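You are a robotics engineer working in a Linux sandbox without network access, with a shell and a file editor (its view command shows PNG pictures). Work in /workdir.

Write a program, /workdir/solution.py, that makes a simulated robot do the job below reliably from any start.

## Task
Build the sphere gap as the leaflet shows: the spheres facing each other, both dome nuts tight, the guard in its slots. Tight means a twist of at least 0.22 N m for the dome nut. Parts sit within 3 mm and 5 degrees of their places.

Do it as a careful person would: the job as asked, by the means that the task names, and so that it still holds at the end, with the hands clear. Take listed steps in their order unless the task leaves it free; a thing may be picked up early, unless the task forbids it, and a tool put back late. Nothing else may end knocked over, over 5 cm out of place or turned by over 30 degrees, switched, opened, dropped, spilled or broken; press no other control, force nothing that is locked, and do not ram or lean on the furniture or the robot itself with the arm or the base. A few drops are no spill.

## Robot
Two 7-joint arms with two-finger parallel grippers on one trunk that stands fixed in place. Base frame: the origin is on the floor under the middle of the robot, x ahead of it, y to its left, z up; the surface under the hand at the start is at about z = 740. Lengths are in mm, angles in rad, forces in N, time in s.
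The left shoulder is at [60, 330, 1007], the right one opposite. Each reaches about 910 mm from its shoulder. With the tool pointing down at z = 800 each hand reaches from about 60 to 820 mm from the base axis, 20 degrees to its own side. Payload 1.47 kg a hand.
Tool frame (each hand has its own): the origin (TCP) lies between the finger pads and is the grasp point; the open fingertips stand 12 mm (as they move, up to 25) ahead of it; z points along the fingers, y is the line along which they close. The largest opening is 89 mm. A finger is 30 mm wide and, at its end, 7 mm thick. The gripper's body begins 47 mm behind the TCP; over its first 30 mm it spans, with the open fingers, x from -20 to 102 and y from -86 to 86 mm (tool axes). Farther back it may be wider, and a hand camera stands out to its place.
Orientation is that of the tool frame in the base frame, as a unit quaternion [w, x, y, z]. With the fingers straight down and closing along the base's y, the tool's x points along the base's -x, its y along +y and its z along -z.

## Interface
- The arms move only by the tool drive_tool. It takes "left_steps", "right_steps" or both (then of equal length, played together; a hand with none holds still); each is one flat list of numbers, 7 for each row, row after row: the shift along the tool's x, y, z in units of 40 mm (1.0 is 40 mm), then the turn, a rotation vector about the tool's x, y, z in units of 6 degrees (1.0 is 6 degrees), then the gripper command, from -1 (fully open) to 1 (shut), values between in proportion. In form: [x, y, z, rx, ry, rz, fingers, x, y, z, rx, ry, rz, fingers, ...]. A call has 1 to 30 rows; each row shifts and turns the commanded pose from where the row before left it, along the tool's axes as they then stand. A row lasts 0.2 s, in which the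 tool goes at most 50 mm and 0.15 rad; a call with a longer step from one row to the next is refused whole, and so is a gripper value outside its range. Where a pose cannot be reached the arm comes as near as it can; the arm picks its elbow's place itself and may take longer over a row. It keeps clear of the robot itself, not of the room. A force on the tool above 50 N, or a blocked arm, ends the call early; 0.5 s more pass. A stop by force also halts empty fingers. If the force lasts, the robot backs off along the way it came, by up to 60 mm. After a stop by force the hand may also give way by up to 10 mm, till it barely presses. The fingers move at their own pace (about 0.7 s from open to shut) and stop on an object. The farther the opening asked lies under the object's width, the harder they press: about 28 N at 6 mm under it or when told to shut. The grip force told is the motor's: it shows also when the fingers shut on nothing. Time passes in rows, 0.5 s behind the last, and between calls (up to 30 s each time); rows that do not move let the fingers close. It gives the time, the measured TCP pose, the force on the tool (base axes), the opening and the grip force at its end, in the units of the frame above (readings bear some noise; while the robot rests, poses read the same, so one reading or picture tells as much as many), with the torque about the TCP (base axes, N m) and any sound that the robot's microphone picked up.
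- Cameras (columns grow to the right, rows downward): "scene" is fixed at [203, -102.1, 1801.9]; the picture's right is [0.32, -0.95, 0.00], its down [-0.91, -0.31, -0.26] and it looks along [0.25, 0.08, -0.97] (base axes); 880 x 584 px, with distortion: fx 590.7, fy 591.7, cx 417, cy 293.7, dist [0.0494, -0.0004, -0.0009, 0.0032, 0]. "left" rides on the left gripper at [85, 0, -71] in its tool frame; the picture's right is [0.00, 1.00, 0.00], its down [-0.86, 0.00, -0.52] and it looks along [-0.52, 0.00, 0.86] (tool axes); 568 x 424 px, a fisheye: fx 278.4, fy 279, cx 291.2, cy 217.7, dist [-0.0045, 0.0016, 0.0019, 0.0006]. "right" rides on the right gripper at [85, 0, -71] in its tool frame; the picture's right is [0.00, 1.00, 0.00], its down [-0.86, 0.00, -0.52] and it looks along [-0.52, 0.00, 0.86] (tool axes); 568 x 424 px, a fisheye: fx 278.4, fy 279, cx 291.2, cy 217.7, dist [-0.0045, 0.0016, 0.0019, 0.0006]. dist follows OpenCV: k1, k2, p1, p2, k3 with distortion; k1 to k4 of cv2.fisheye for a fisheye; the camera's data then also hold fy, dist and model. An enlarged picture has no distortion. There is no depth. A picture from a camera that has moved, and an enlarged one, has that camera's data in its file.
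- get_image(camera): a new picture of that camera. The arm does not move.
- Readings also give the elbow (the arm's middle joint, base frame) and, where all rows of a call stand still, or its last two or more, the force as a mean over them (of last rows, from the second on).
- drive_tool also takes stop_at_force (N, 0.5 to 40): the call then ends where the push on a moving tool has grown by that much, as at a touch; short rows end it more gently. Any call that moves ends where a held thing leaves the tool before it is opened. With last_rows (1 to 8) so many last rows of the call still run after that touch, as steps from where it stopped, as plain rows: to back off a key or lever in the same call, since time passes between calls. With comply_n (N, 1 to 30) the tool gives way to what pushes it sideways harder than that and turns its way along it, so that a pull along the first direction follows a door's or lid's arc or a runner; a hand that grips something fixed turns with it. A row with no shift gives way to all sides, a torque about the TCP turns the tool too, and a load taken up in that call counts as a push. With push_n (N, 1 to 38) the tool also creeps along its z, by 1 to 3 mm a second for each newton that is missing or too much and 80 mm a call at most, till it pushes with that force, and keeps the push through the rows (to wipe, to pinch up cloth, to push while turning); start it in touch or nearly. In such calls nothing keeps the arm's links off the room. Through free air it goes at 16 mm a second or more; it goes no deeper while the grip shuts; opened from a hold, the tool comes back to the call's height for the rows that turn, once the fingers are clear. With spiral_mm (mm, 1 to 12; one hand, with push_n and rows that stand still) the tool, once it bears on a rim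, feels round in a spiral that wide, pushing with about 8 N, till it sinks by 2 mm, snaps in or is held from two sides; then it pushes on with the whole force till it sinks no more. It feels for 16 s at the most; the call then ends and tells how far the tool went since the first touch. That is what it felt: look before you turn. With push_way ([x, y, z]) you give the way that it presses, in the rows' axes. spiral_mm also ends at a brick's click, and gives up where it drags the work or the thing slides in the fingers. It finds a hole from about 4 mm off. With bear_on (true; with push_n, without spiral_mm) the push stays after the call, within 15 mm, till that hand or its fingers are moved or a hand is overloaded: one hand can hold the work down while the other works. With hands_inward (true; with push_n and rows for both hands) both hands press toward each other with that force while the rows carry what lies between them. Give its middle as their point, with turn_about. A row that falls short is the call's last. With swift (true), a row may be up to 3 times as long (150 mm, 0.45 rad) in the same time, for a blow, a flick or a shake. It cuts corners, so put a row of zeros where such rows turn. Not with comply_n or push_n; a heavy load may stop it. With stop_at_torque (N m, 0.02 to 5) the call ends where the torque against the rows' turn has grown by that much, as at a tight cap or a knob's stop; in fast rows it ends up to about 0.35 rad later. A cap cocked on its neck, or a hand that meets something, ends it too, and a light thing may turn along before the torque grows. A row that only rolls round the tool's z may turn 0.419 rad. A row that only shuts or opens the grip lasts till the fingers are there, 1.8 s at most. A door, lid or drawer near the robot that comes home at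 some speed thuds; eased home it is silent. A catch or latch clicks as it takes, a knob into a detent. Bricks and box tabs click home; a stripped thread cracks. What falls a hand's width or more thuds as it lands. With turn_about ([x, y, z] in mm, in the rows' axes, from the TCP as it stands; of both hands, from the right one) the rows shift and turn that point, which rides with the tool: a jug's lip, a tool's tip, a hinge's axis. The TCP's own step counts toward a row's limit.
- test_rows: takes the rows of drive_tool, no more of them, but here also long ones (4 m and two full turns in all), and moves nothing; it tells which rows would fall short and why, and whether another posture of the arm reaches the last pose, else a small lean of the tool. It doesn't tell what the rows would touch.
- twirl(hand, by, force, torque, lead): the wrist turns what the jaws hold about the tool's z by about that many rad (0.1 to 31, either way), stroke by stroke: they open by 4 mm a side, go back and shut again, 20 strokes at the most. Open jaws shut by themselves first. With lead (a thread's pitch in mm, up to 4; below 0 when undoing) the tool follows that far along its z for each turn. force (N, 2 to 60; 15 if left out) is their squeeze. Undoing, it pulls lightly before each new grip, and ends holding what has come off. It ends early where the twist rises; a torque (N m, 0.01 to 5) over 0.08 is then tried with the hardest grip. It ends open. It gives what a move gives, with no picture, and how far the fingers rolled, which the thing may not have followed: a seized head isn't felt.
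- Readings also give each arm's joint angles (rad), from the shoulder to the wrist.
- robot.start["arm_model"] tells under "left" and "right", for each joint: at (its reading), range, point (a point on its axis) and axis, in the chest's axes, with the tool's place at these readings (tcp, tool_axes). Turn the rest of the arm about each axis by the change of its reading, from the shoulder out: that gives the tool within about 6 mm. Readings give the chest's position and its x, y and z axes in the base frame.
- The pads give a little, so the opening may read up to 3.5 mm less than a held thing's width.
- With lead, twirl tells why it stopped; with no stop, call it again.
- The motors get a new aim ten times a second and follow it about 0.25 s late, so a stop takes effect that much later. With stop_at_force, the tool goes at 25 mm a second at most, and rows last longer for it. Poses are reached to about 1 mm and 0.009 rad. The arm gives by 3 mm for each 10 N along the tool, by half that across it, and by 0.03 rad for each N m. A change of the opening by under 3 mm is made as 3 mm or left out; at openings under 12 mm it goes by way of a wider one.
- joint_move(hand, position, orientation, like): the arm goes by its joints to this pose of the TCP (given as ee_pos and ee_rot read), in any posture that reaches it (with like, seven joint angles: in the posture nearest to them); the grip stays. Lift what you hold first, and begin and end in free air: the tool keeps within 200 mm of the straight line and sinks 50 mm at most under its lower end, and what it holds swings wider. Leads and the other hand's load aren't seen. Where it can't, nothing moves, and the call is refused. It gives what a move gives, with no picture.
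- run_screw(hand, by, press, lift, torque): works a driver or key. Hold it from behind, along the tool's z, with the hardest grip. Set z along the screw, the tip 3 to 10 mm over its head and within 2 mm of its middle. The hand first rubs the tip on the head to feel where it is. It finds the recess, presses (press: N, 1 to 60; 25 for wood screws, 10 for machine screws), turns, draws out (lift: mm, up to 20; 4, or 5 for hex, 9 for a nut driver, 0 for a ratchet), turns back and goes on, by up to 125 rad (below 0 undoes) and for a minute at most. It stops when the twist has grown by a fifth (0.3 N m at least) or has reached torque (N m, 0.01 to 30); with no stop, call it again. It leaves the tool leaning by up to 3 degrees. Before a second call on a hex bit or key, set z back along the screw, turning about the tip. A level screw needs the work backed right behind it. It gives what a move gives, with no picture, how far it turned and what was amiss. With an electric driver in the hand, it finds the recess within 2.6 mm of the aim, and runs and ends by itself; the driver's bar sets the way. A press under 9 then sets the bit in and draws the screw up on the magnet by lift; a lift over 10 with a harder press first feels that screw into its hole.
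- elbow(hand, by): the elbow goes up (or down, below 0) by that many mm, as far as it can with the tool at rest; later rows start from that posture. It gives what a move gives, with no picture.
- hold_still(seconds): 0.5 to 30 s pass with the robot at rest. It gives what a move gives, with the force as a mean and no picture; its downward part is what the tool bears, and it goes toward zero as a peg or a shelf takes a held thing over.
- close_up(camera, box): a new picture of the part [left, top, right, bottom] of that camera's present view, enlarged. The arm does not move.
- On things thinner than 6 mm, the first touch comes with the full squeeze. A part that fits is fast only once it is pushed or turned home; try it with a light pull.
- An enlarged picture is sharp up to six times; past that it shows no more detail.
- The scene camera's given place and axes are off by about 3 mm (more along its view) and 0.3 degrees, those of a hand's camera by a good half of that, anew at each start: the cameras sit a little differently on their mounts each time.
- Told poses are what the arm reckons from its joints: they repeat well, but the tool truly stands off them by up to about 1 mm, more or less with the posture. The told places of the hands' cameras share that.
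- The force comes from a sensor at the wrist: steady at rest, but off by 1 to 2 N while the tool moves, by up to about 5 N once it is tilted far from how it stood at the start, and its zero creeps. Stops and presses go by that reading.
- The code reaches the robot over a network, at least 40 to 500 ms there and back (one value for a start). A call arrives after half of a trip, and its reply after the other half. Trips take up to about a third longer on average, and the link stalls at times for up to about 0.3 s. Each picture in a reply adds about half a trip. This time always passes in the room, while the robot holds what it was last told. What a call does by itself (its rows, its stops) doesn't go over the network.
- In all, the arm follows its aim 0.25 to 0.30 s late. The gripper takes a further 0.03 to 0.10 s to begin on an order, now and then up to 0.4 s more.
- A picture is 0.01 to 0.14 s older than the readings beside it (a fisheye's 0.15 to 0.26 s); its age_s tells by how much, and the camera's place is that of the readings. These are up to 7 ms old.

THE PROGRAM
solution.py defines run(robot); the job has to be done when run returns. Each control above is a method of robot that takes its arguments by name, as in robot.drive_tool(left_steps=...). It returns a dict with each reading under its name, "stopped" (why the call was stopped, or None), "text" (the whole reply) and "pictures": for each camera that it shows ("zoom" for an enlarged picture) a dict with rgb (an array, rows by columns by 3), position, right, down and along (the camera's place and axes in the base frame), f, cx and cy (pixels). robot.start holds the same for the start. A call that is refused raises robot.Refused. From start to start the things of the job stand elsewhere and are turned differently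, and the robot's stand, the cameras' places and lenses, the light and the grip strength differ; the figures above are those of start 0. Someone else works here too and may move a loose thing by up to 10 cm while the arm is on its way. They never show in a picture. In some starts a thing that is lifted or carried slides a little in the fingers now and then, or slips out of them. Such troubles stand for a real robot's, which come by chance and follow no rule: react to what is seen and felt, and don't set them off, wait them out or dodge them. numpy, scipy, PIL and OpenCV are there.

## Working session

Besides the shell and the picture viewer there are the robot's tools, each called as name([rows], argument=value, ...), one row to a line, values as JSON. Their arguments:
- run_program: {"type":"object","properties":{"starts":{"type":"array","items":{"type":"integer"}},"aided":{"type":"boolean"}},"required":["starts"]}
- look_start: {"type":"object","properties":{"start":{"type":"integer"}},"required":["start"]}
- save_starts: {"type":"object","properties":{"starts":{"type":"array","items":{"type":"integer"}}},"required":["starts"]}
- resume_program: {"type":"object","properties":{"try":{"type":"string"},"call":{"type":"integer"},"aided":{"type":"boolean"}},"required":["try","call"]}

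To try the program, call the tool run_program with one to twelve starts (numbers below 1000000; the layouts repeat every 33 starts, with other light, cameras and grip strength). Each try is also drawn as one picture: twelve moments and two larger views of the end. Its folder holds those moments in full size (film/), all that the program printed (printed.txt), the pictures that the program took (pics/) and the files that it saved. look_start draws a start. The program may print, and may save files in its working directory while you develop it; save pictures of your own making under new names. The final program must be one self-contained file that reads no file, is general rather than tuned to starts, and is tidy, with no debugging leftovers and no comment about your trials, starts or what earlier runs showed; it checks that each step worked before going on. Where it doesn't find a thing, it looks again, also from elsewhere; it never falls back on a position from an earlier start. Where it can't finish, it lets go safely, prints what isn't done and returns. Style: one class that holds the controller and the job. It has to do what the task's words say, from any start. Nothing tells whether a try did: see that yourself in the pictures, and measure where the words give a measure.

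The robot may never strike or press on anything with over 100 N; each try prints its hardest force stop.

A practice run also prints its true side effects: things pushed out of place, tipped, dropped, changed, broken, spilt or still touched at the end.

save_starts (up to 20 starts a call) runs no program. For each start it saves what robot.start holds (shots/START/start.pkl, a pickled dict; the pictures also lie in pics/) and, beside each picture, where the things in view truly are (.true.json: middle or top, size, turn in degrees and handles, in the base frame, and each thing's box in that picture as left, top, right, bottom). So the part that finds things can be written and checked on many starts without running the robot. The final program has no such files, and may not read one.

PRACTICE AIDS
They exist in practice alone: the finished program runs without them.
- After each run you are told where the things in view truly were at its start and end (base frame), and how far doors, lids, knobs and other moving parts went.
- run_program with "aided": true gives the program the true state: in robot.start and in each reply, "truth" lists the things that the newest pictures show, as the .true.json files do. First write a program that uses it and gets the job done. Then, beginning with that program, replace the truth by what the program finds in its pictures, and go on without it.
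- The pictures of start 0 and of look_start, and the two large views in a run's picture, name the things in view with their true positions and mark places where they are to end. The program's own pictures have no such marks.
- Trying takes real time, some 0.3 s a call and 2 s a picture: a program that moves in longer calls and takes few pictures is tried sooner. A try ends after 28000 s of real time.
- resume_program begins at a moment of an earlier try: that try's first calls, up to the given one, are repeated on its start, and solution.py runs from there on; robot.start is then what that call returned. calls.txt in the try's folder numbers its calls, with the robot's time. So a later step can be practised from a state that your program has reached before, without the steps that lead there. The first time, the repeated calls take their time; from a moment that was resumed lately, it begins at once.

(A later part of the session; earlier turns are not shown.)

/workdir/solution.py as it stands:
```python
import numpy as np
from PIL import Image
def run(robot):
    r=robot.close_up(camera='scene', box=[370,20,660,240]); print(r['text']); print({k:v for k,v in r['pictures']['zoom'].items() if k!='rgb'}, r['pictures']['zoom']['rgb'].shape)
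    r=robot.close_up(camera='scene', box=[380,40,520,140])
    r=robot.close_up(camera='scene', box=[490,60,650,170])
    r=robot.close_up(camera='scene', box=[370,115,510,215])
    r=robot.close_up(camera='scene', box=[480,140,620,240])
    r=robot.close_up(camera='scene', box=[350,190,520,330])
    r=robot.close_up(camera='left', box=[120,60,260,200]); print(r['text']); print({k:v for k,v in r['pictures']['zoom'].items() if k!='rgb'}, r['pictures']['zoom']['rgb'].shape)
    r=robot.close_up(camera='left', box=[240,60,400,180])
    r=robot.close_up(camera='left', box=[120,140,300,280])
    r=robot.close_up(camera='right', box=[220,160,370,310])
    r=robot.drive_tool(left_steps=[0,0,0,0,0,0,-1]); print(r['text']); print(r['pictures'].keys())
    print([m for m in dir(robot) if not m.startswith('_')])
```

View /workdir/runs/004_start0/film.png

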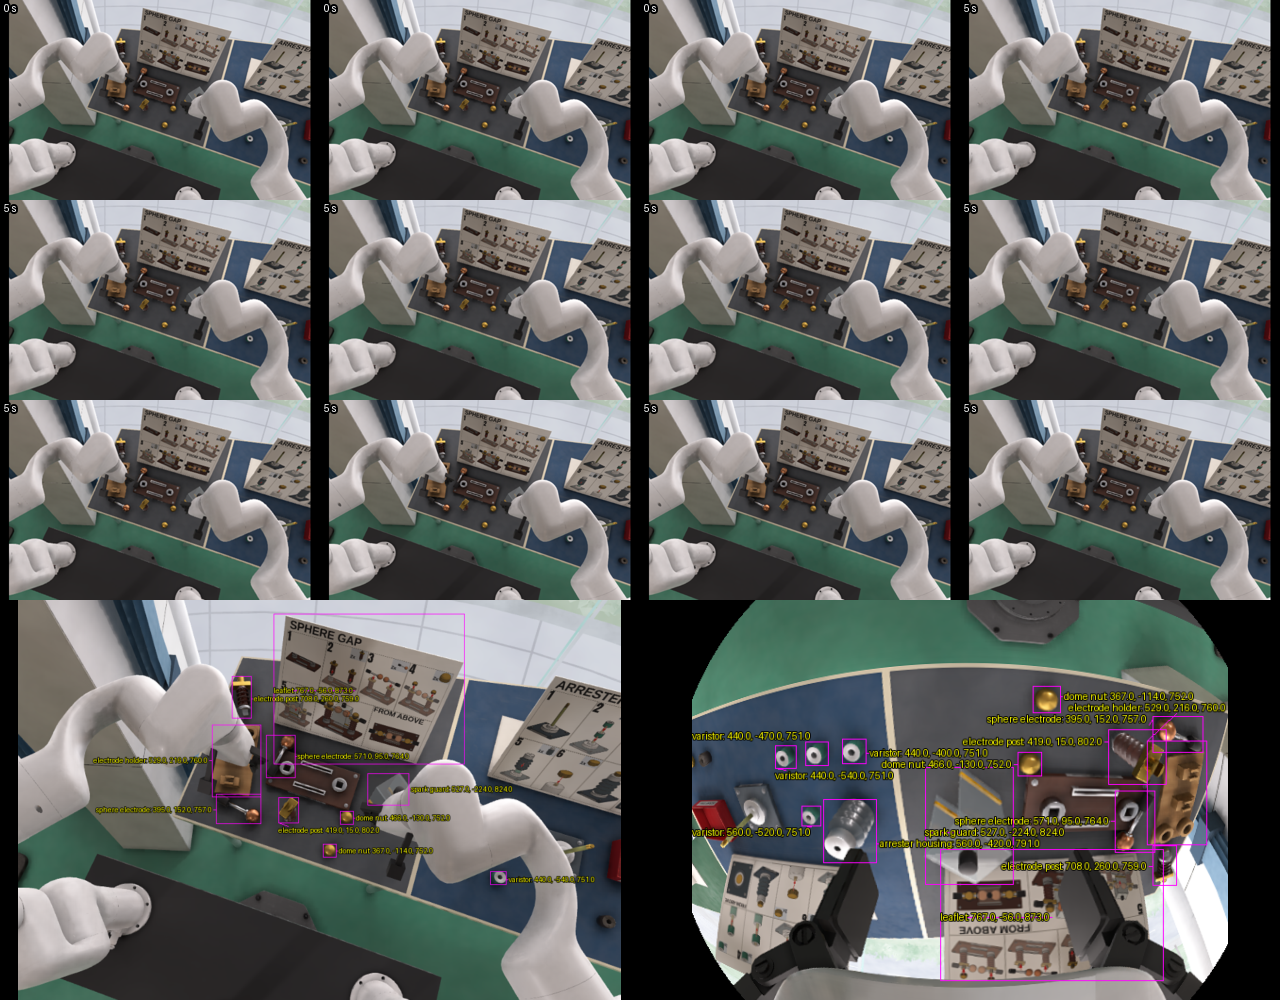

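View /workdir/pics/L0.png

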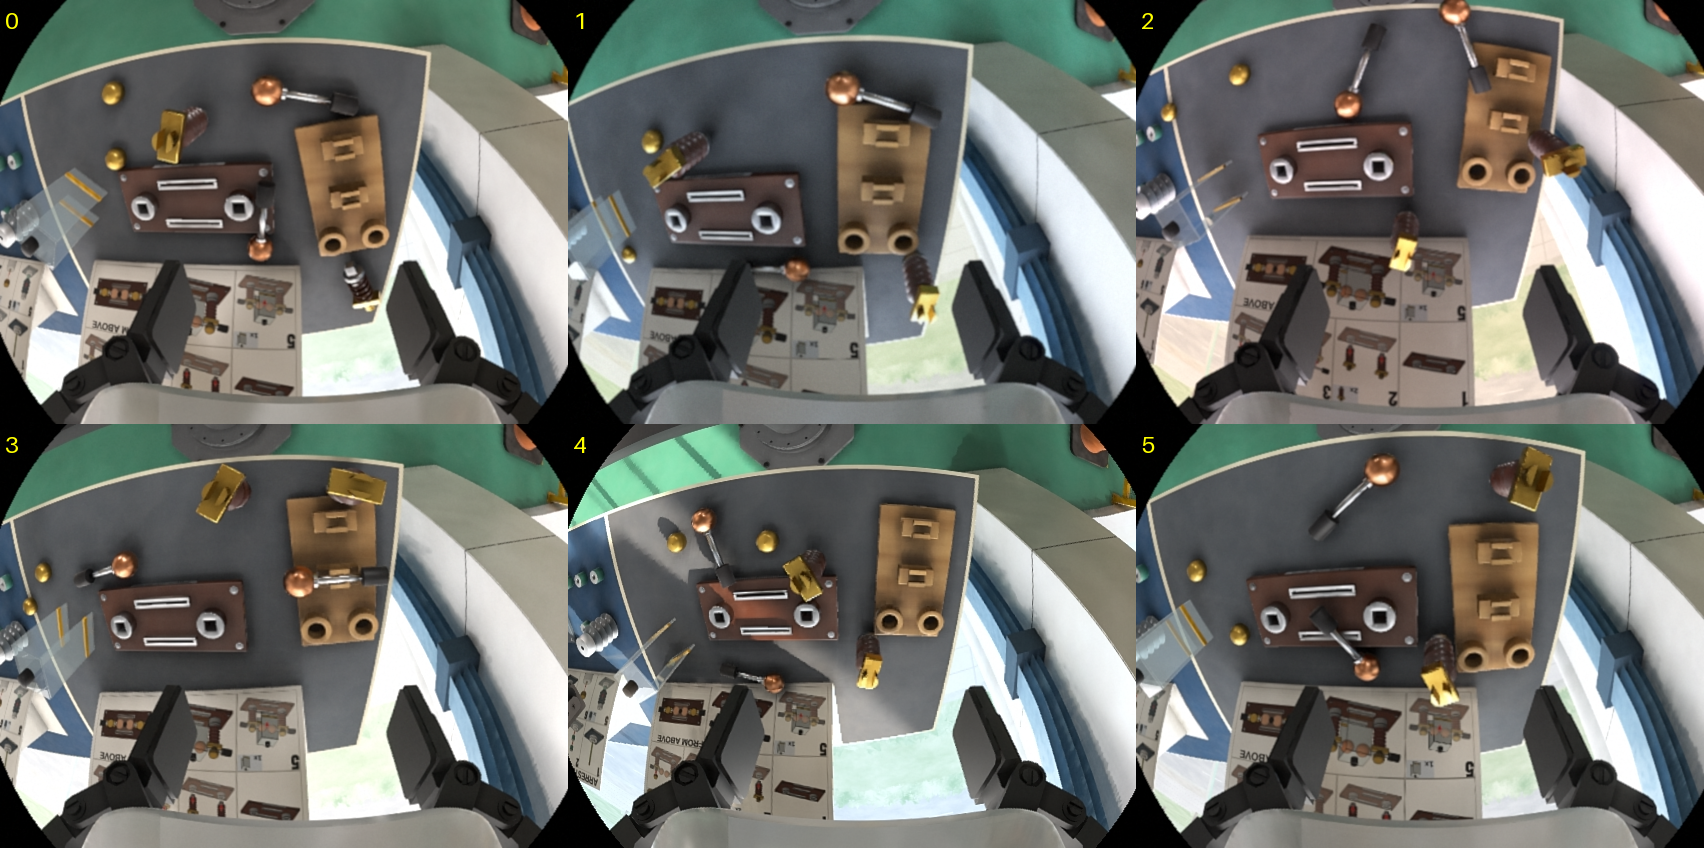

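View /workdir/pics/L6.png

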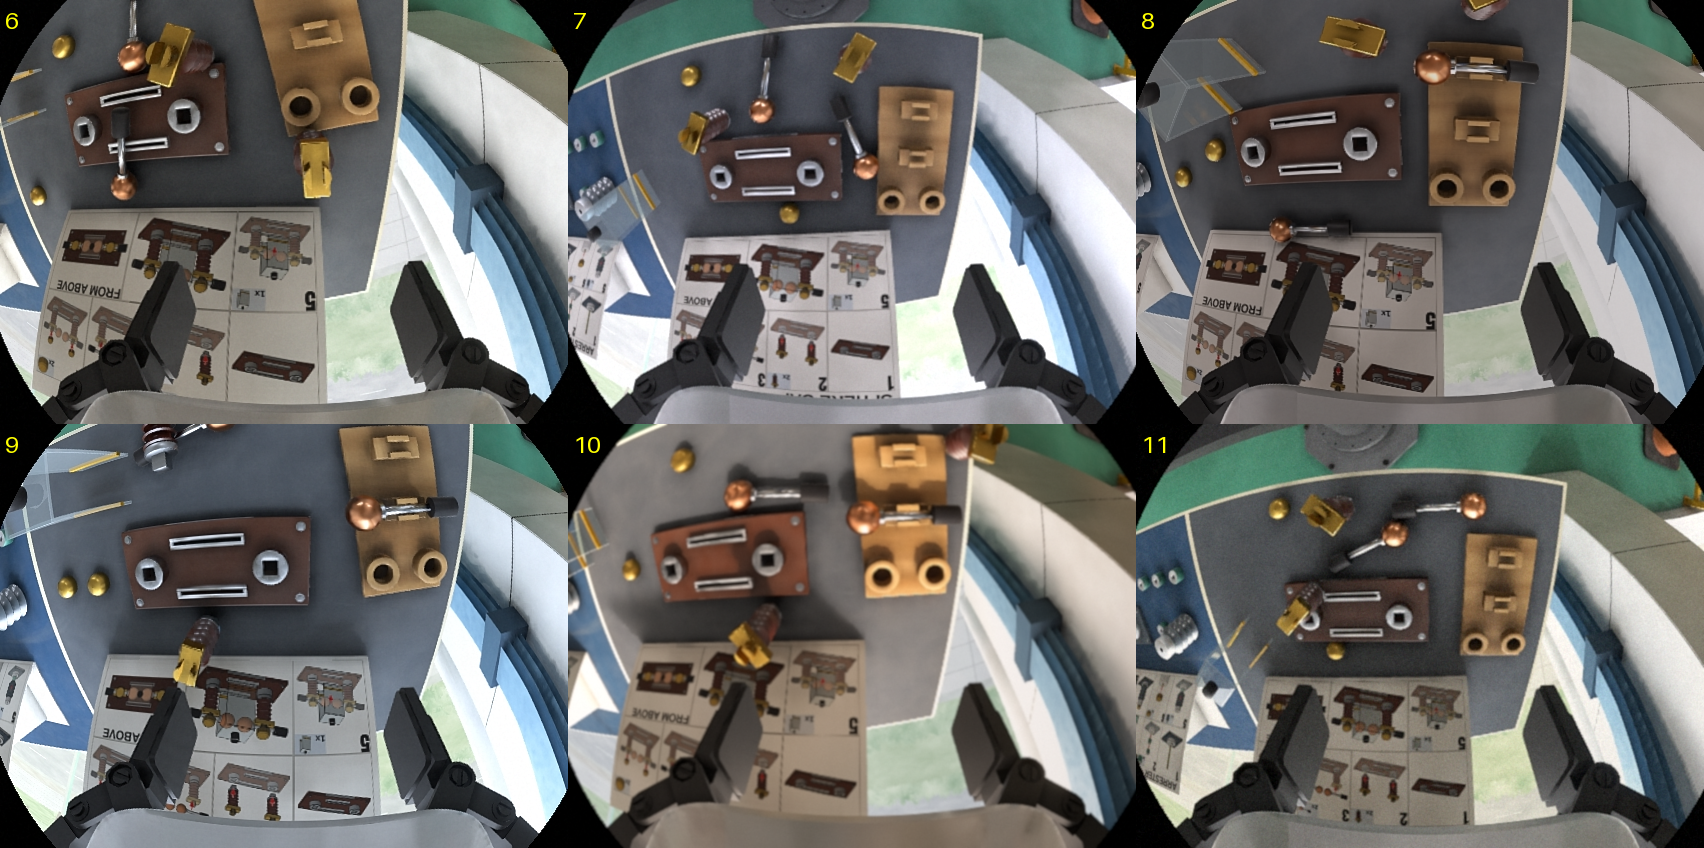

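View /workdir/pics/L12.png

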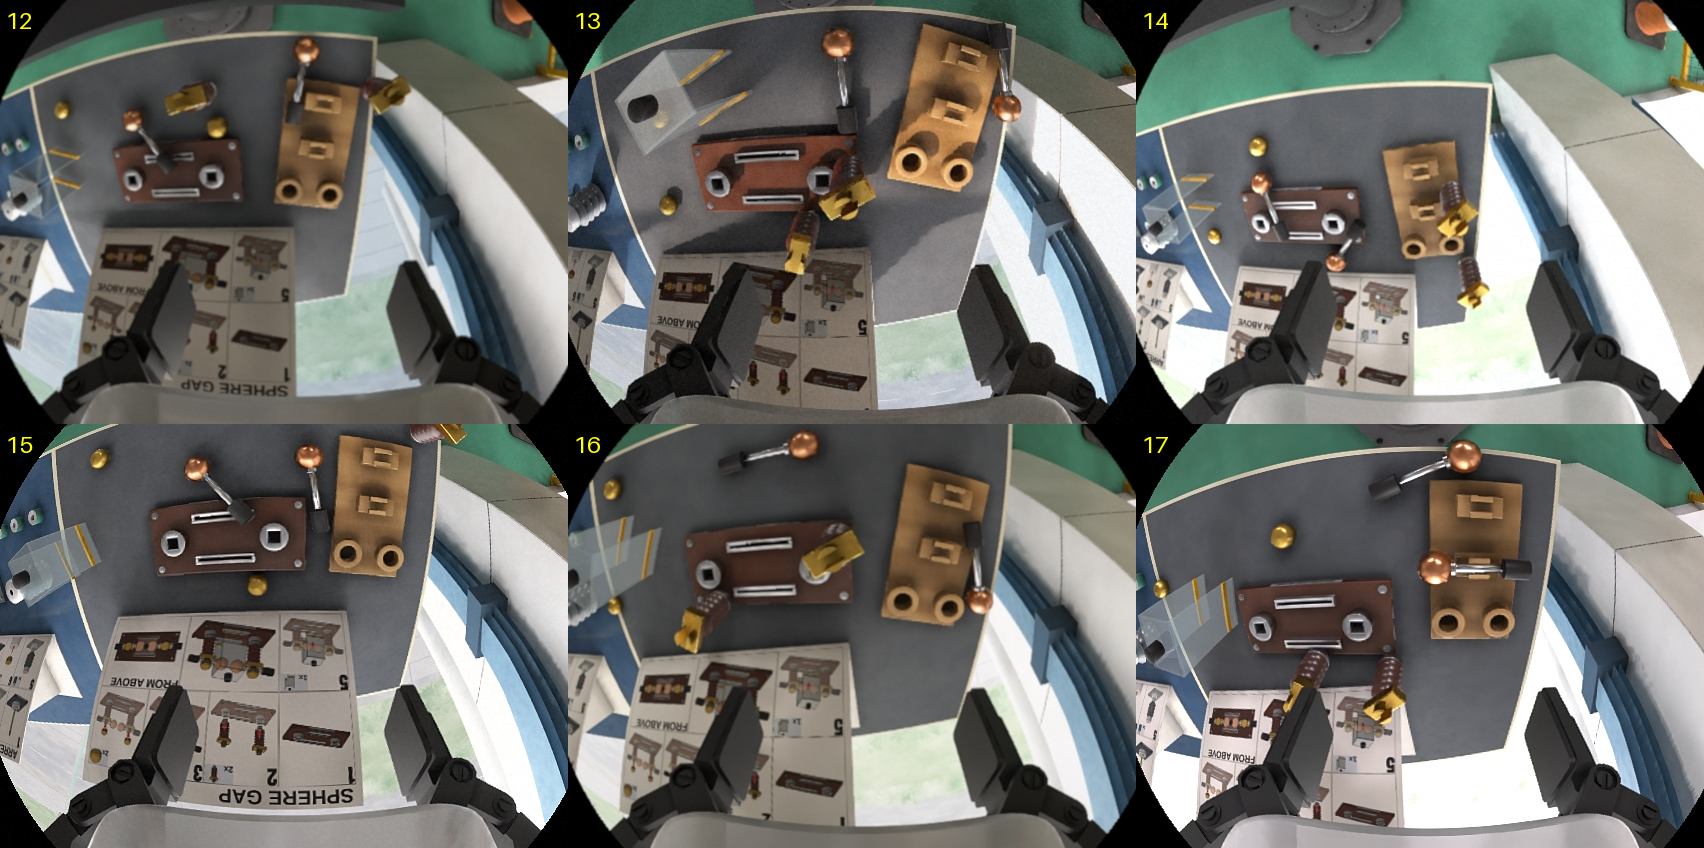

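View /workdir/pics/L18.png

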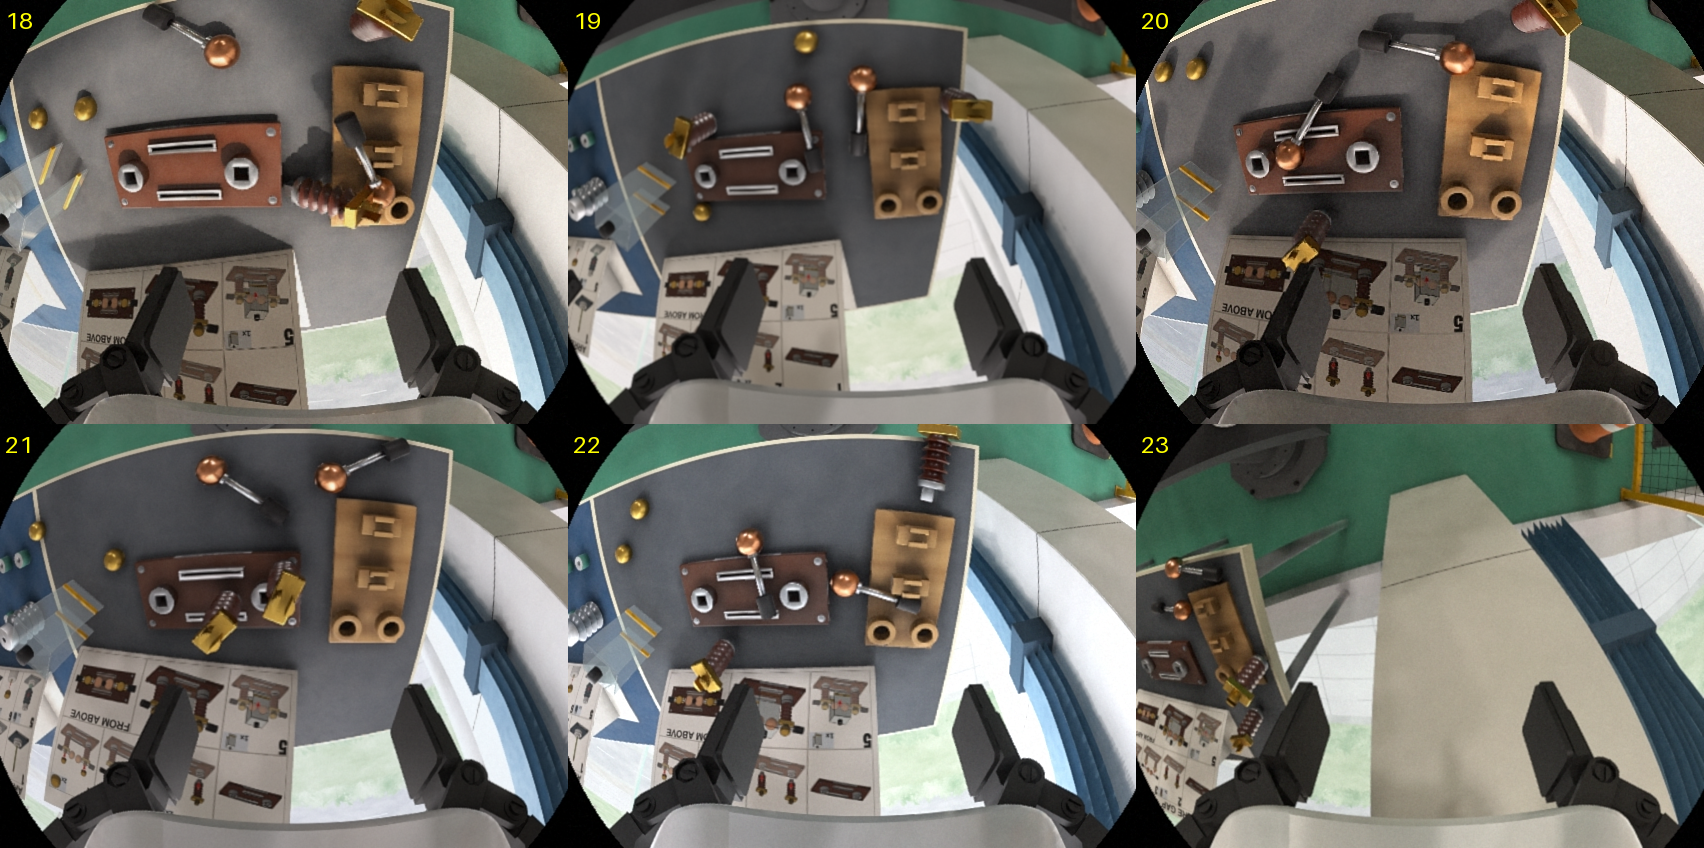

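View /workdir/pics/L24.png

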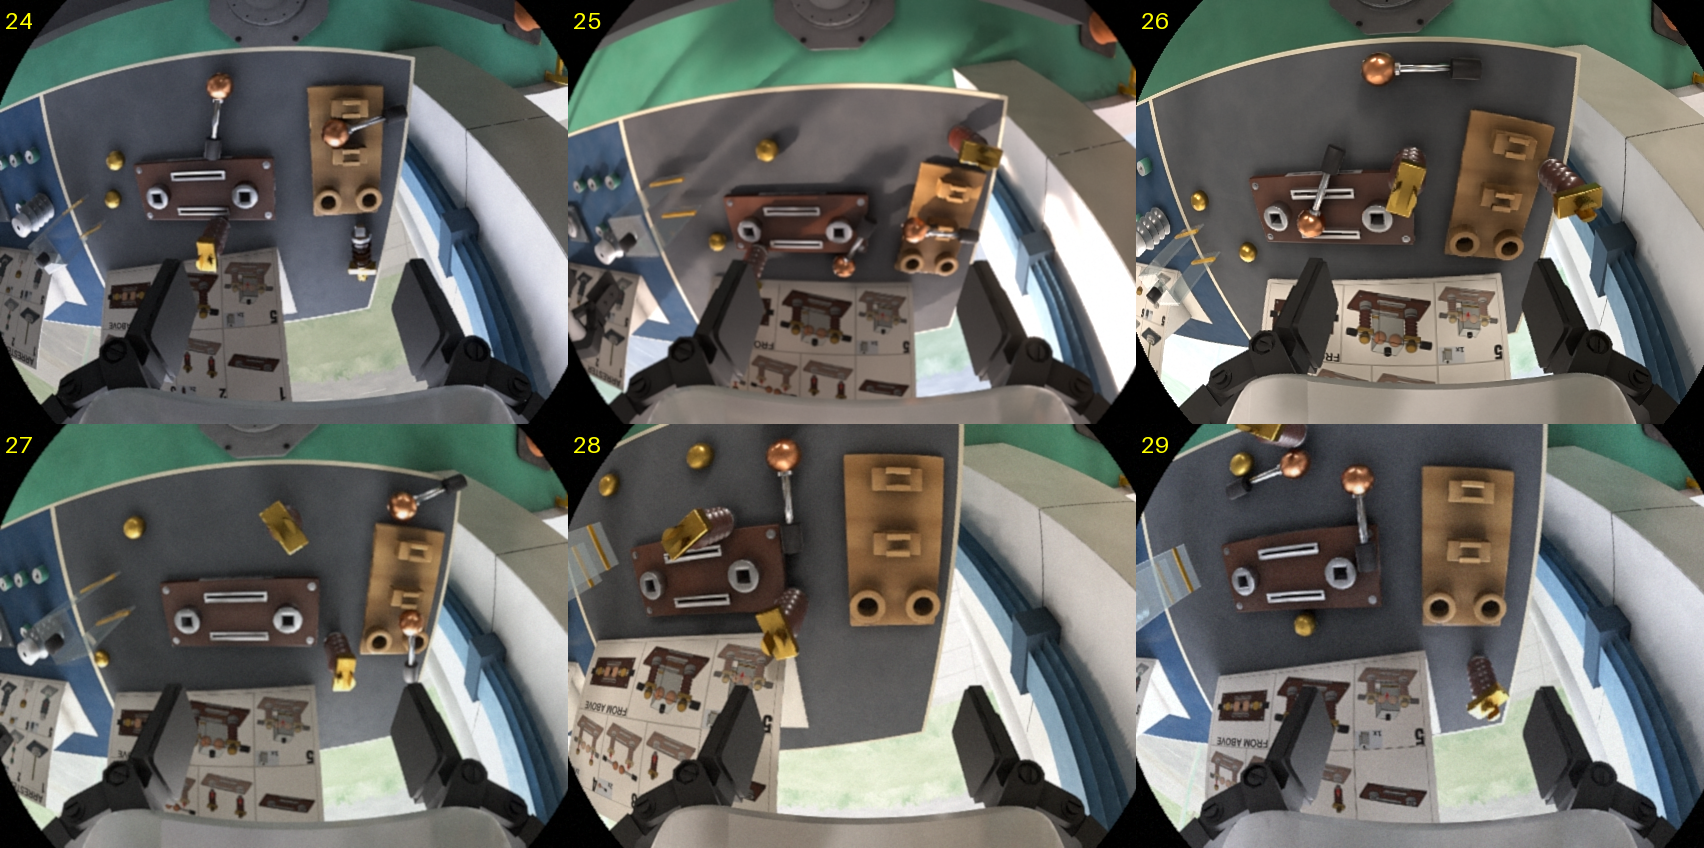

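View /workdir/pics/L30.png

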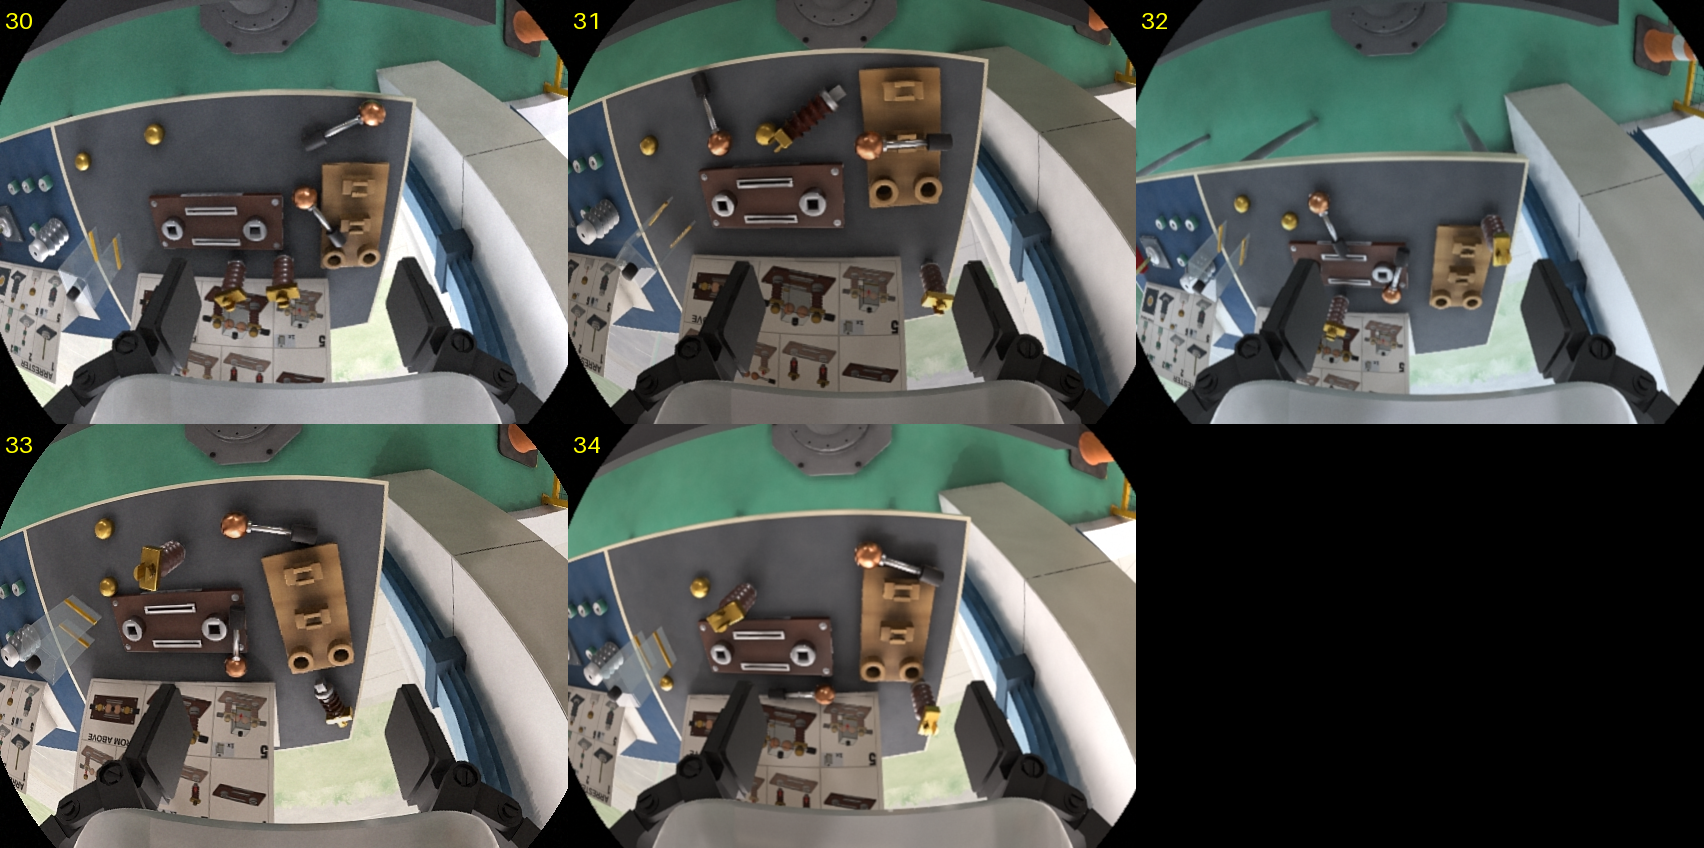

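```bash
cd /workdir; python3 -c "
import pickle,os
for s in sorted(int(x) for x in os.listdir('shots')):
    d=pickle.load(open(f'shots/{s}/start.pkl','rb'))
    p=d['pictures']
    print(s,d['left_ee_pos'],d['left_ee_rot'],d['left_joint angles'][6],d['right_ee_pos'],d['right_ee_rot'],d['right_joint angles'][6],p['left']['f'],p['right']['f'],p['left']['rgb'].shape[:2], d['chest position'])
"; python3 -c "
from PIL import Image, ImageDraw
W=Image.new('RGB',(880*2,584*2))
for i,s in enumerate([23,19,3,21]):
    im=Image.open(f'shots/{s}/pics/000_scene.png'); ImageDraw.Draw(im).text((5,5),str(s),fill=(255,255,0),font_size=24)
    W.paste(im,(880*(i%2),584*(i//2)))
W.save(f'pics/a.png')"; pip list 2>/dev/null | head -40; which gcc g++ cc
```

```text
0 [442.5, 136.1, 1028.7] [0.0, 0.0, 1.0, 0.0] -2.634 [404.9, -225.0, 1045.9] [0.002, 0.001, 1.0, 0.0] -2.414 278.4 278.4 (424, 568) [0.0, 0.1, 1007.0]
1 [442.6, 134.9, 996.9] [0.0, 0.001, 1.0, 0.0] -2.641 [437.7, -237.7, 1019.3] [0.0, 0.0, 1.0, 0.0] -2.318 278.4 278.4 (424, 568) [0.1, 0.1, 1006.9]
2 [443.6, 130.7, 1055.8] [0.0, 0.001, 1.0, 0.0] -2.594 [409.9, -214.8, 1063.6] [0.001, 0.0, 1.0, 0.0] -2.424 278.4 278.4 (424, 568) [0.1, -0.1, 1006.9]
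3 [404.3, 226.9, 1030.7] [0.0, -0.002, 1.0, 0.0] -2.73 [441.8, -137.5, 1028.9] [0.0, 0.0, 1.0, 0.0] -2.482 278.4 278.4 (424, 568) [0.3, 0.1, 1007.0]
4 [393.4, 244.0, 1077.6] [0.0, -0.001, 1.0, 0.001] -2.349 [450.8, -103.5, 1032.9] [0.0, 0.0, 1.0, 0.0] -2.615 278.4 278.4 (424, 568) [-0.1, -0.2, 1007.0]
5 [428.8, 173.9, 1002.7] [0.0, 0.0, 1.0, 0.0] -2.683 [434.8, -157.7, 994.7] [0.0, 0.0, 1.0, -0.001] -2.459 278.4 278.4 (424, 568) [-0.1, 0.0, 1006.9]
6 [475.6, 285.1, 1001.0] [-0.001, -0.001, 1.0, 0.001] -2.731 [452.5, -95.6, 1013.2] [-0.001, 0.001, 1.0, 0.0] -2.606 278.4 278.4 (424, 568) [0.1, 0.0, 1006.7]
7 [422.9, 188.0, 1082.0] [0.0, 0.0, 1.0, 0.0] -2.698 [409.4, -215.7, 1086.3] [0.0, 0.001, 1.0, -0.001] -2.435 278.4 278.4 (424, 568) [-0.1, 0.1, 1006.8]
8 [440.1, 141.9, 1005.4] [-0.001, 0.002, 1.0, 0.0] -2.651 [413.2, -208.1, 1092.5] [0.0, 0.0, 1.0, 0.0] -2.438 278.4 278.4 (424, 568) [0.0, 0.2, 1007.0]
9 [442.0, 137.5, 1000.8] [0.0, 0.0, 1.0, 0.0] -2.644 [441.5, -251.1, 1046.5] [-0.001, 0.0, 1.0, 0.0] -2.363 278.4 278.4 (424, 568) [0.1, 0.0, 1007.0]
10 [445.5, 125.0, 1022.8] [0.0, 0.0, 1.0, 0.0] -2.628 [414.5, -337.2, 1041.9] [0.0, 0.001, 1.0, 0.001] 2.693 278.4 278.4 (424, 568) [0.0, -0.1, 1007.1]
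11 [385.1, 256.5, 1084.2] [0.001, -0.001, 1.0, 0.0] -2.337 [386.6, -62.4, 1096.6] [0.0, 0.0, 1.0, -0.001] -2.459 278.4 278.4 (424, 568) [0.0, 0.0, 1006.9]
12 [359.8, 291.3, 1100.6] [0.0, 0.0, 1.0, 0.0] -2.648 [374.8, -113.4, 1092.8] [0.0, 0.0, 1.0, 0.001] -2.478 278.4 278.4 (424, 568) [-0.2, -0.2, 1007.1]
13 [433.4, 161.9, 1029.3] [0.0, 0.001, 1.0, 0.0] -2.667 [415.8, -203.7, 1036.8] [0.0, 0.001, 1.0, -0.002] -2.41 278.4 278.4 (424, 568) [-0.0, -0.1, 1007.1]
14 [382.7, 326.3, 1082.3] [0.0, 0.0, 1.0, 0.0] -2.436 [456.9, -72.2, 1042.0] [0.0, 0.0, 1.0, 0.0] -2.567 278.4 278.4 (424, 568) [0.0, 0.0, 1007.0]
15 [462.8, -11.6, 1086.9] [0.0, 0.0, 1.0, 0.0] -2.417 [455.2, -407.2, 992.8] [0.0, 0.0, 1.0, 0.001] 2.737 278.4 278.4 (424, 568) [0.0, 0.1, 1007.1]
16 [431.2, 168.2, 1030.9] [0.0, 0.001, 1.0, 0.0] -2.674 [416.6, -201.3, 1053.2] [-0.001, 0.0, 1.0, -0.001] -2.421 278.4 278.4 (424, 568) [0.0, -0.1, 1007.0]
17 [459.2, 56.0, 1012.0] [-0.001, 0.0, 1.0, 0.0] -2.538 [354.1, -297.6, 1094.3] [0.0, 0.0, 1.0, 0.0] -2.402 278.4 278.4 (424, 568) [0.1, 0.0, 1006.8]
18 [456.9, 72.5, 999.5] [0.0, 0.0, 1.0, 0.0] -2.567 [397.5, -237.2, 1040.2] [0.001, 0.001, 1.0, 0.0] -2.414 278.4 278.4 (424, 568) [-0.1, -0.0, 1007.1]
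19 [375.0, 113.2, 1076.4] [0.0, 0.0, 1.0, 0.0] -2.417 [468.1, -295.9, 1014.0] [0.0, 0.001, 1.0, -0.001] -2.726 278.4 278.4 (424, 568) [0.2, 0.1, 1006.9]
20 [421.6, 191.4, 1012.4] [0.0, 0.0, 1.0, 0.0] -2.698 [432.4, -163.6, 1063.6] [0.001, 0.0, 1.0, 0.0] -2.436 278.4 278.4 (424, 568) [-0.0, 0.2, 1007.1]
21 [438.1, 149.6, 1038.6] [0.0, 0.0, 1.0, 0.0] -2.541 [412.6, -209.7, 1087.2] [0.001, 0.001, 1.0, 0.0] -2.435 278.4 278.4 (424, 568) [-0.3, 0.1, 1007.0]
22 [436.0, 155.4, 1053.7] [0.0, 0.0, 1.0, 0.0] -2.66 [413.0, -208.7, 1067.6] [0.001, 0.0, 1.0, 0.0] -2.426 278.4 278.4 (424, 568) [0.1, 0.1, 1006.9]
23 [349.2, 606.9, 1042.5] [0.0, -0.001, 1.0, -0.001] 2.344 [423.4, -187.2, 1017.9] [0.001, 0.0, 1.0, 0.0] -2.426 278.4 278.4 (424, 568) [0.0, -0.1, 1007.0]
24 [381.8, 87.6, 1081.3] [0.0, 0.001, 1.0, 0.0] -2.452 [390.9, -247.6, 1063.9] [0.001, 0.0, 1.0, 0.0] -2.428 278.4 278.4 (424, 568) [-0.1, 0.1, 1007.1]
25 [379.8, 97.1, 1062.2] [-0.001, 0.0, 1.0, 0.0] -2.503 [457.9, -205.8, 1004.9] [0.001, 0.001, 1.0, 0.0] -2.396 278.4 278.4 (424, 568) [0.1, -0.0, 1007.0]
26 [443.5, 130.5, 997.8] [0.0, 0.003, 1.0, 0.0] -2.635 [425.7, -259.9, 1101.0] [0.0, 0.0, 1.0, 0.0] -2.351 278.4 278.4 (424, 568) [-0.0, -0.0, 1006.9]
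27 [446.4, 120.8, 1054.2] [0.0, 0.0, 1.0, 0.0] -2.621 [580.0, -311.3, 1009.3] [0.0, 0.001, 1.0, 0.003] -2.58 278.4 278.4 (424, 568) [-0.1, 0.0, 1006.9]
28 [438.2, 149.3, 995.1] [0.001, 0.0, 1.0, -0.001] -2.656 [385.9, -255.2, 1076.9] [0.001, 0.001, 1.0, 0.0] -2.424 278.4 278.4 (424, 568) [-0.3, -0.2, 1006.9]
29 [429.8, 171.0, 1019.6] [-0.001, 0.0, 1.0, 0.0] -2.677 [430.3, -171.0, 1041.9] [0.001, 0.001, 1.0, 0.0] -2.443 278.4 278.4 (424, 568) [-0.0, -0.2, 1007.1]
30 [370.7, 126.5, 1079.7] [0.0, 0.0, 1.0, 0.0] -2.417 [385.1, -256.7, 1100.8] [0.001, 0.001, 1.0, 0.0] -2.431 278.4 278.4 (424, 568) [-0.0, 0.0, 1007.0]
31 [383.1, 83.9, 1060.5] [0.001, 0.001, 1.0, 0.001] -2.489 [391.5, -245.7, 1094.1] [0.0, 0.0, 1.0, 0.0] -2.429 278.4 278.4 (424, 568) [0.1, 0.2, 1006.9]
32 [362.9, 148.7, 1090.6] [0.0, 0.0, 1.0, 0.0] -2.419 [405.8, -222.9, 1080.5] [0.0, 0.0, 1.0, 0.0] -2.428 278.4 278.4 (424, 568) [-0.2, 0.0, 1007.0]
33 [425.4, 182.0, 1066.6] [-0.001, 0.0, 1.0, 0.0] -2.69 [432.4, -165.2, 1025.8] [0.0, 0.001, 1.0, 0.0] -2.447 278.4 278.4 (424, 568) [-0.2, 0.1, 1007.0]
34 [376.6, 105.8, 1066.3] [0.0, 0.001, 1.0, 0.0] -2.456 [379.3, -265.3, 1101.0] [0.001, 0.0, 1.0, -0.001] -2.433 278.4 278.4 (424, 568) [0.1, 0.1, 1006.9]
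66 [421.4, 190.5, 1084.0] [0.0, 0.001, 1.0, 0.0] -2.702 [432.9, -261.4, 1065.6] [0.001, -0.001, 1.0, 0.0] -2.381 278.4 278.4 (424, 568) [0.1, 0.1, 1007.0]which: no gcc in (/usr/local/sbin:/usr/local/bin:/usr/sbin:/usr/bin:/sbin:/bin)
which: no g++ in (/usr/local/sbin:/usr/local/bin:/usr/sbin:/usr/bin:/sbin:/bin)
which: no cc in (/usr/local/sbin:/usr/local/bin:/usr/sbin:/usr/bin:/sbin:/bin)
```

View /workdir/pics/a.png

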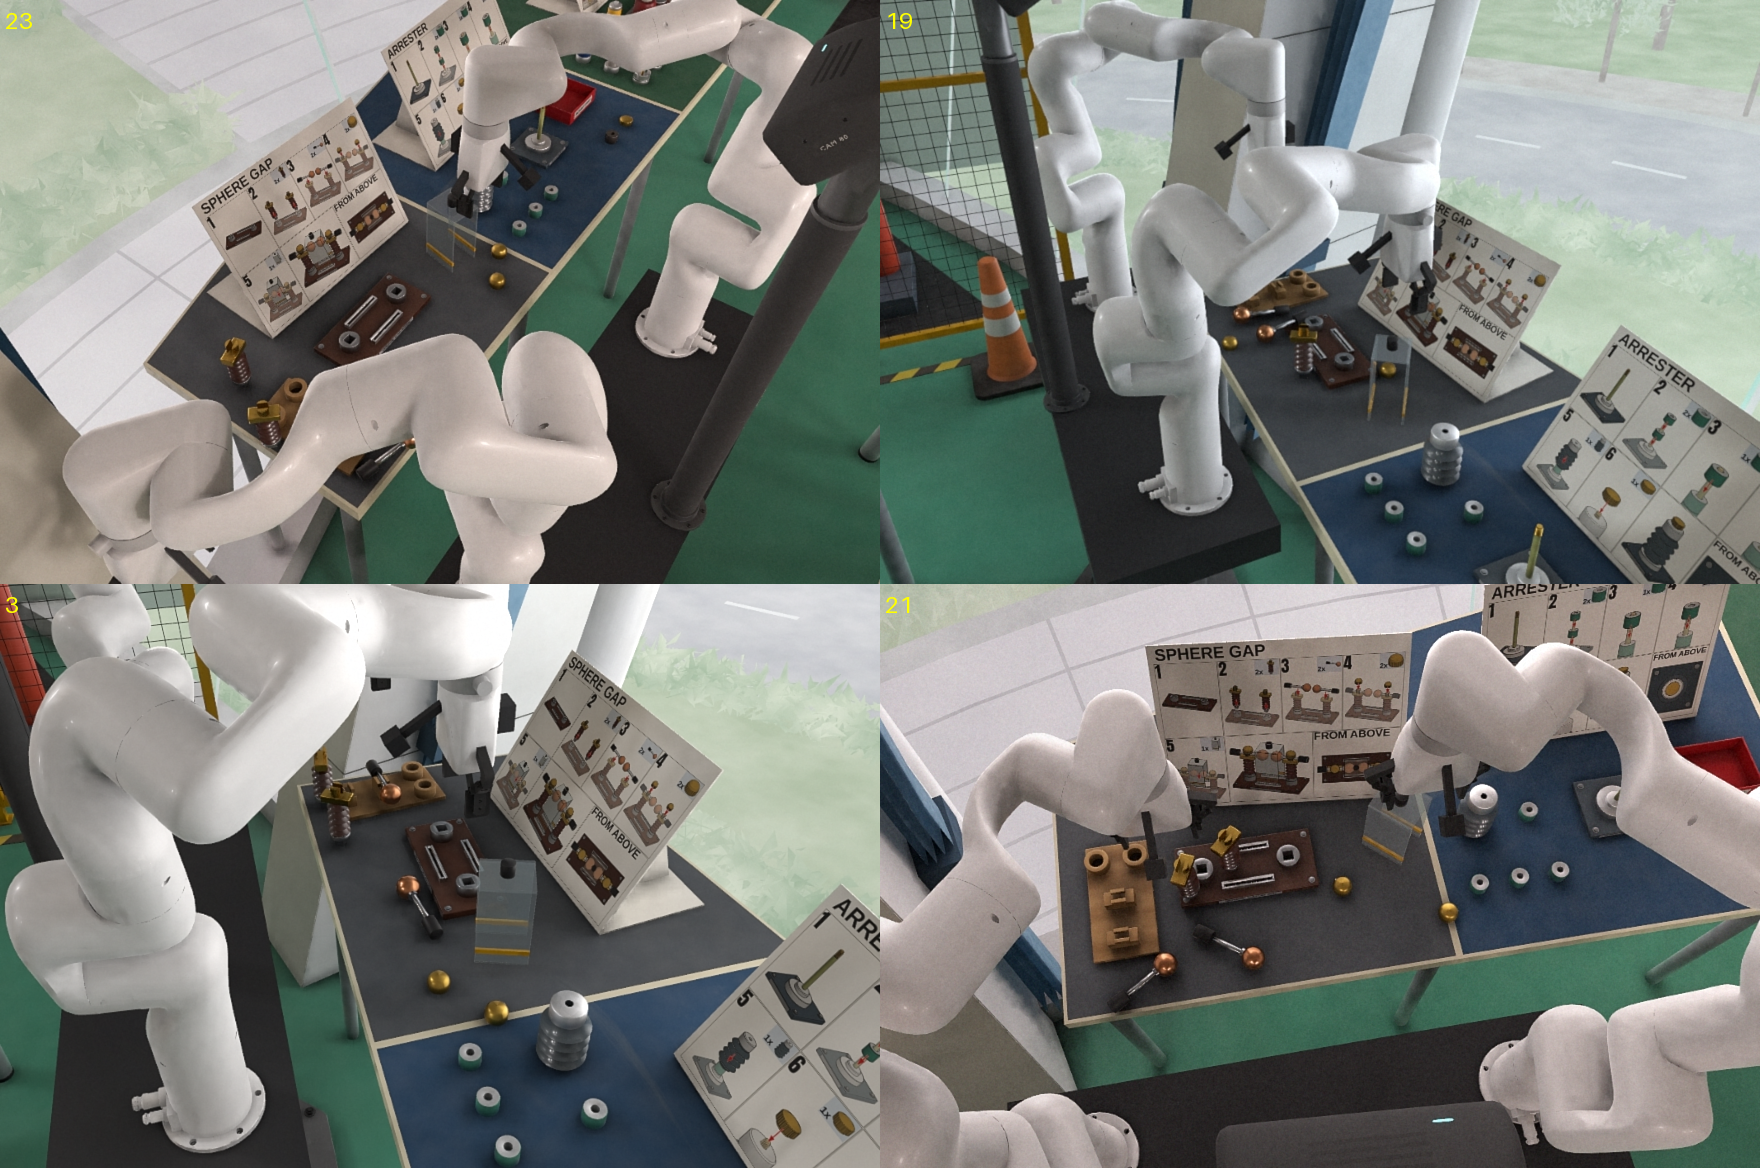

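```bash
mkdir -p /workdir/dev; cd /workdir; cat > dev/xlib.py <<'E'
import numpy as np, time, cv2
from scipy.spatial.transform import Rotation as Rot
def unit(v):
    v=np.asarray(v,float); return v/np.linalg.norm(v)
DOWN=np.diag([-1.,1,-1])
def Rz(a): return Rot.from_euler('z',a,degrees=True).as_matrix()
def Rx(a): return Rot.from_euler('x',a,degrees=True).as_matrix()
def Ry(a): return Rot.from_euler('y',a,degrees=True).as_matrix()
CAM=np.array([85.,0,-71])
class X:
    def __init__(s,robot):
        s.robot=robot; s.r=dict(robot.start); s.g={'left':-1,'right':-1}; s.pic=robot.start['pictures']
    def call(s,name,**k):
        t=time.time(); r=getattr(s.robot,name)(**k)
        s.r.update({a:b for a,b in r.items()}); s.dt=time.time()-t
        return r
    def pose(s,h):
        q=s.r[h+'_ee_rot']; return np.array(s.r[h+'_ee_pos'],float),Rot.from_quat([q[1],q[2],q[3],q[0]]).as_matrix()
    def rows(s,h,p,R=None,step=45,turn=0.14,g=None,n=None):
        p0,R0=s.pose(h); R=R0 if R is None else R; p=np.asarray(p,float)
        rv=Rot.from_matrix(R0.T@R).as_rotvec()
        n=n or max(1,int(np.ceil(max(np.linalg.norm(p-p0)/step,np.linalg.norm(rv)/turn))))
        if g is not None: s.g[h]=g
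        out=[]
        for i in range(n):
            Ri=R0@Rot.from_rotvec(rv*i/n).as_matrix()
            out.append(list(Ri.T@(p-p0)/n/40)+list(rv/n/np.radians(6))+[s.g[h]])
        return out
    def move(s,h,p,R=None,step=45,turn=0.14,g=None,n=None,still=0,**k):
        rows=s.rows(h,p,R,step,turn,g,n)+[[0]*6+[s.g[h]]]*still
        for i in range(0,len(rows),30):
            r=s.call('drive_tool',**{h+'_steps':[float(v) for row in rows[i:i+30] for v in row]},**k)
            if r['stopped']: print('STOP',r['stopped']); break
        return r
    def grip(s,h,w):
        s.g[h]=float(np.clip(1-2*w/89,-1,1))
        return s.call('drive_tool',**{h+'_steps':[0]*6+[s.g[h]]})
    def show(s,h,tag=''):
        p,R=s.pose(h); print(tag,h,'t',s.r['t'],p,np.round(Rot.from_matrix(R@DOWN).as_rotvec(degrees=True),2),'F',s.r[h+'_force'],'T',s.r[h+'_wrist_torque'],'w',s.r[h+'_gripper_width'],s.r[h+'_finger_force'],'q',s.r[h+'_joint angles'],'dt %.2f'%s.dt)
    def px(s,h,P):
        p,R=s.pose(h); d=(np.atleast_2d(P)-p)@R-CAM
        a=np.radians(31.1)
        c=np.c_[d[:,1],d@[-np.cos(a),0,-np.sin(a)],d@[-np.sin(a),0,np.cos(a)]]
        rr=np.hypot(c[:,0],c[:,1]); th=np.arctan2(rr,c[:,2])
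        return c[:,:2]/np.maximum(rr,1e-9)[:,None]*th[:,None]*278.7+[291.2,217.7]
    def zoom(s,h,P,rad):
        P=np.asarray(P,float); p,R=s.pose(h); d=np.linalg.norm(P-p-R@CAM)
        u=s.px(h,P)[0]; w=max(30,278.7*np.arctan(rad/d))
        box=[int(max(0,u[0]-w)),int(max(0,u[1]-w)),int(min(568,u[0]+w)),int(min(424,u[1]+w))]
        r=s.call('close_up',camera=h,box=box); print('zoom',box,r['text'],'dt %.2f'%s.dt); return r
    def view(s,h,P,dist,yaw=0,lean=0):
        R=Rz(yaw)@Ry(-lean)@DOWN
        al=R@[-0.52,0,0.855]
        return s.move(h,np.asarray(P)-al*dist-R@CAM,R)
E
cat > dev/e1.py <<'E'
def run(robot):
    x=X(robot)
    x.move('right',[350,-420,1100],DOWN); x.show('right')
    B=np.array([530,-15,760.])
    x.view('left',B,330,0,-30); x.show('left'); x.zoom('left',B,150); x.zoom('left',B+[0,75,0],50);x.zoom('left',B-[0,75,0],50); x.zoom('left',B,60)
    x.zoom('left',[419,15,840],60); x.zoom('left',[466,-130,752],40); x.zoom('left',[395,152,757],80)
    x.view('left',B,330,0,5); x.show('left'); x.zoom('left',B,150); x.zoom('left',B+[0,75,0],50);x.zoom('left',B-[0,75,0],50); x.zoom('left',B,60)
    x.zoom('left',[419,15,820],70); x.zoom('left',[466,-130,752],40); x.zoom('left',[395,152,757],80)
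    x.call('get_image',camera='left'); print(x.dt)
    x.view('left',[708,260,759],300,0,0); x.show('left'); x.zoom('left',[708,260,759],75);x.zoom('left',[529,216,760],130)
    x.view('left',[708,260,759],300,40,-15); x.show('left'); x.zoom('left',[708,260,759],75);x.zoom('left',[529,216,760],130)
    x.view('left',[419,15,810],330,-80,25); x.show('left'); x.zoom('left',[419,15,802],75); x.zoom('left',[466,-130,752],40); x.zoom('left',[527,-224,824],100); x.zoom('left',B,130)
    x.move('left',[450,150,1100],DOWN); x.show('left')
    for w in (89,70,50,30,20,10,0):
        x.grip('left',w); x.show('left',str(w))
    print(x.r['text'])
E
cat dev/xlib.py dev/e1.py > solution.py
```

```text
(no output)
```

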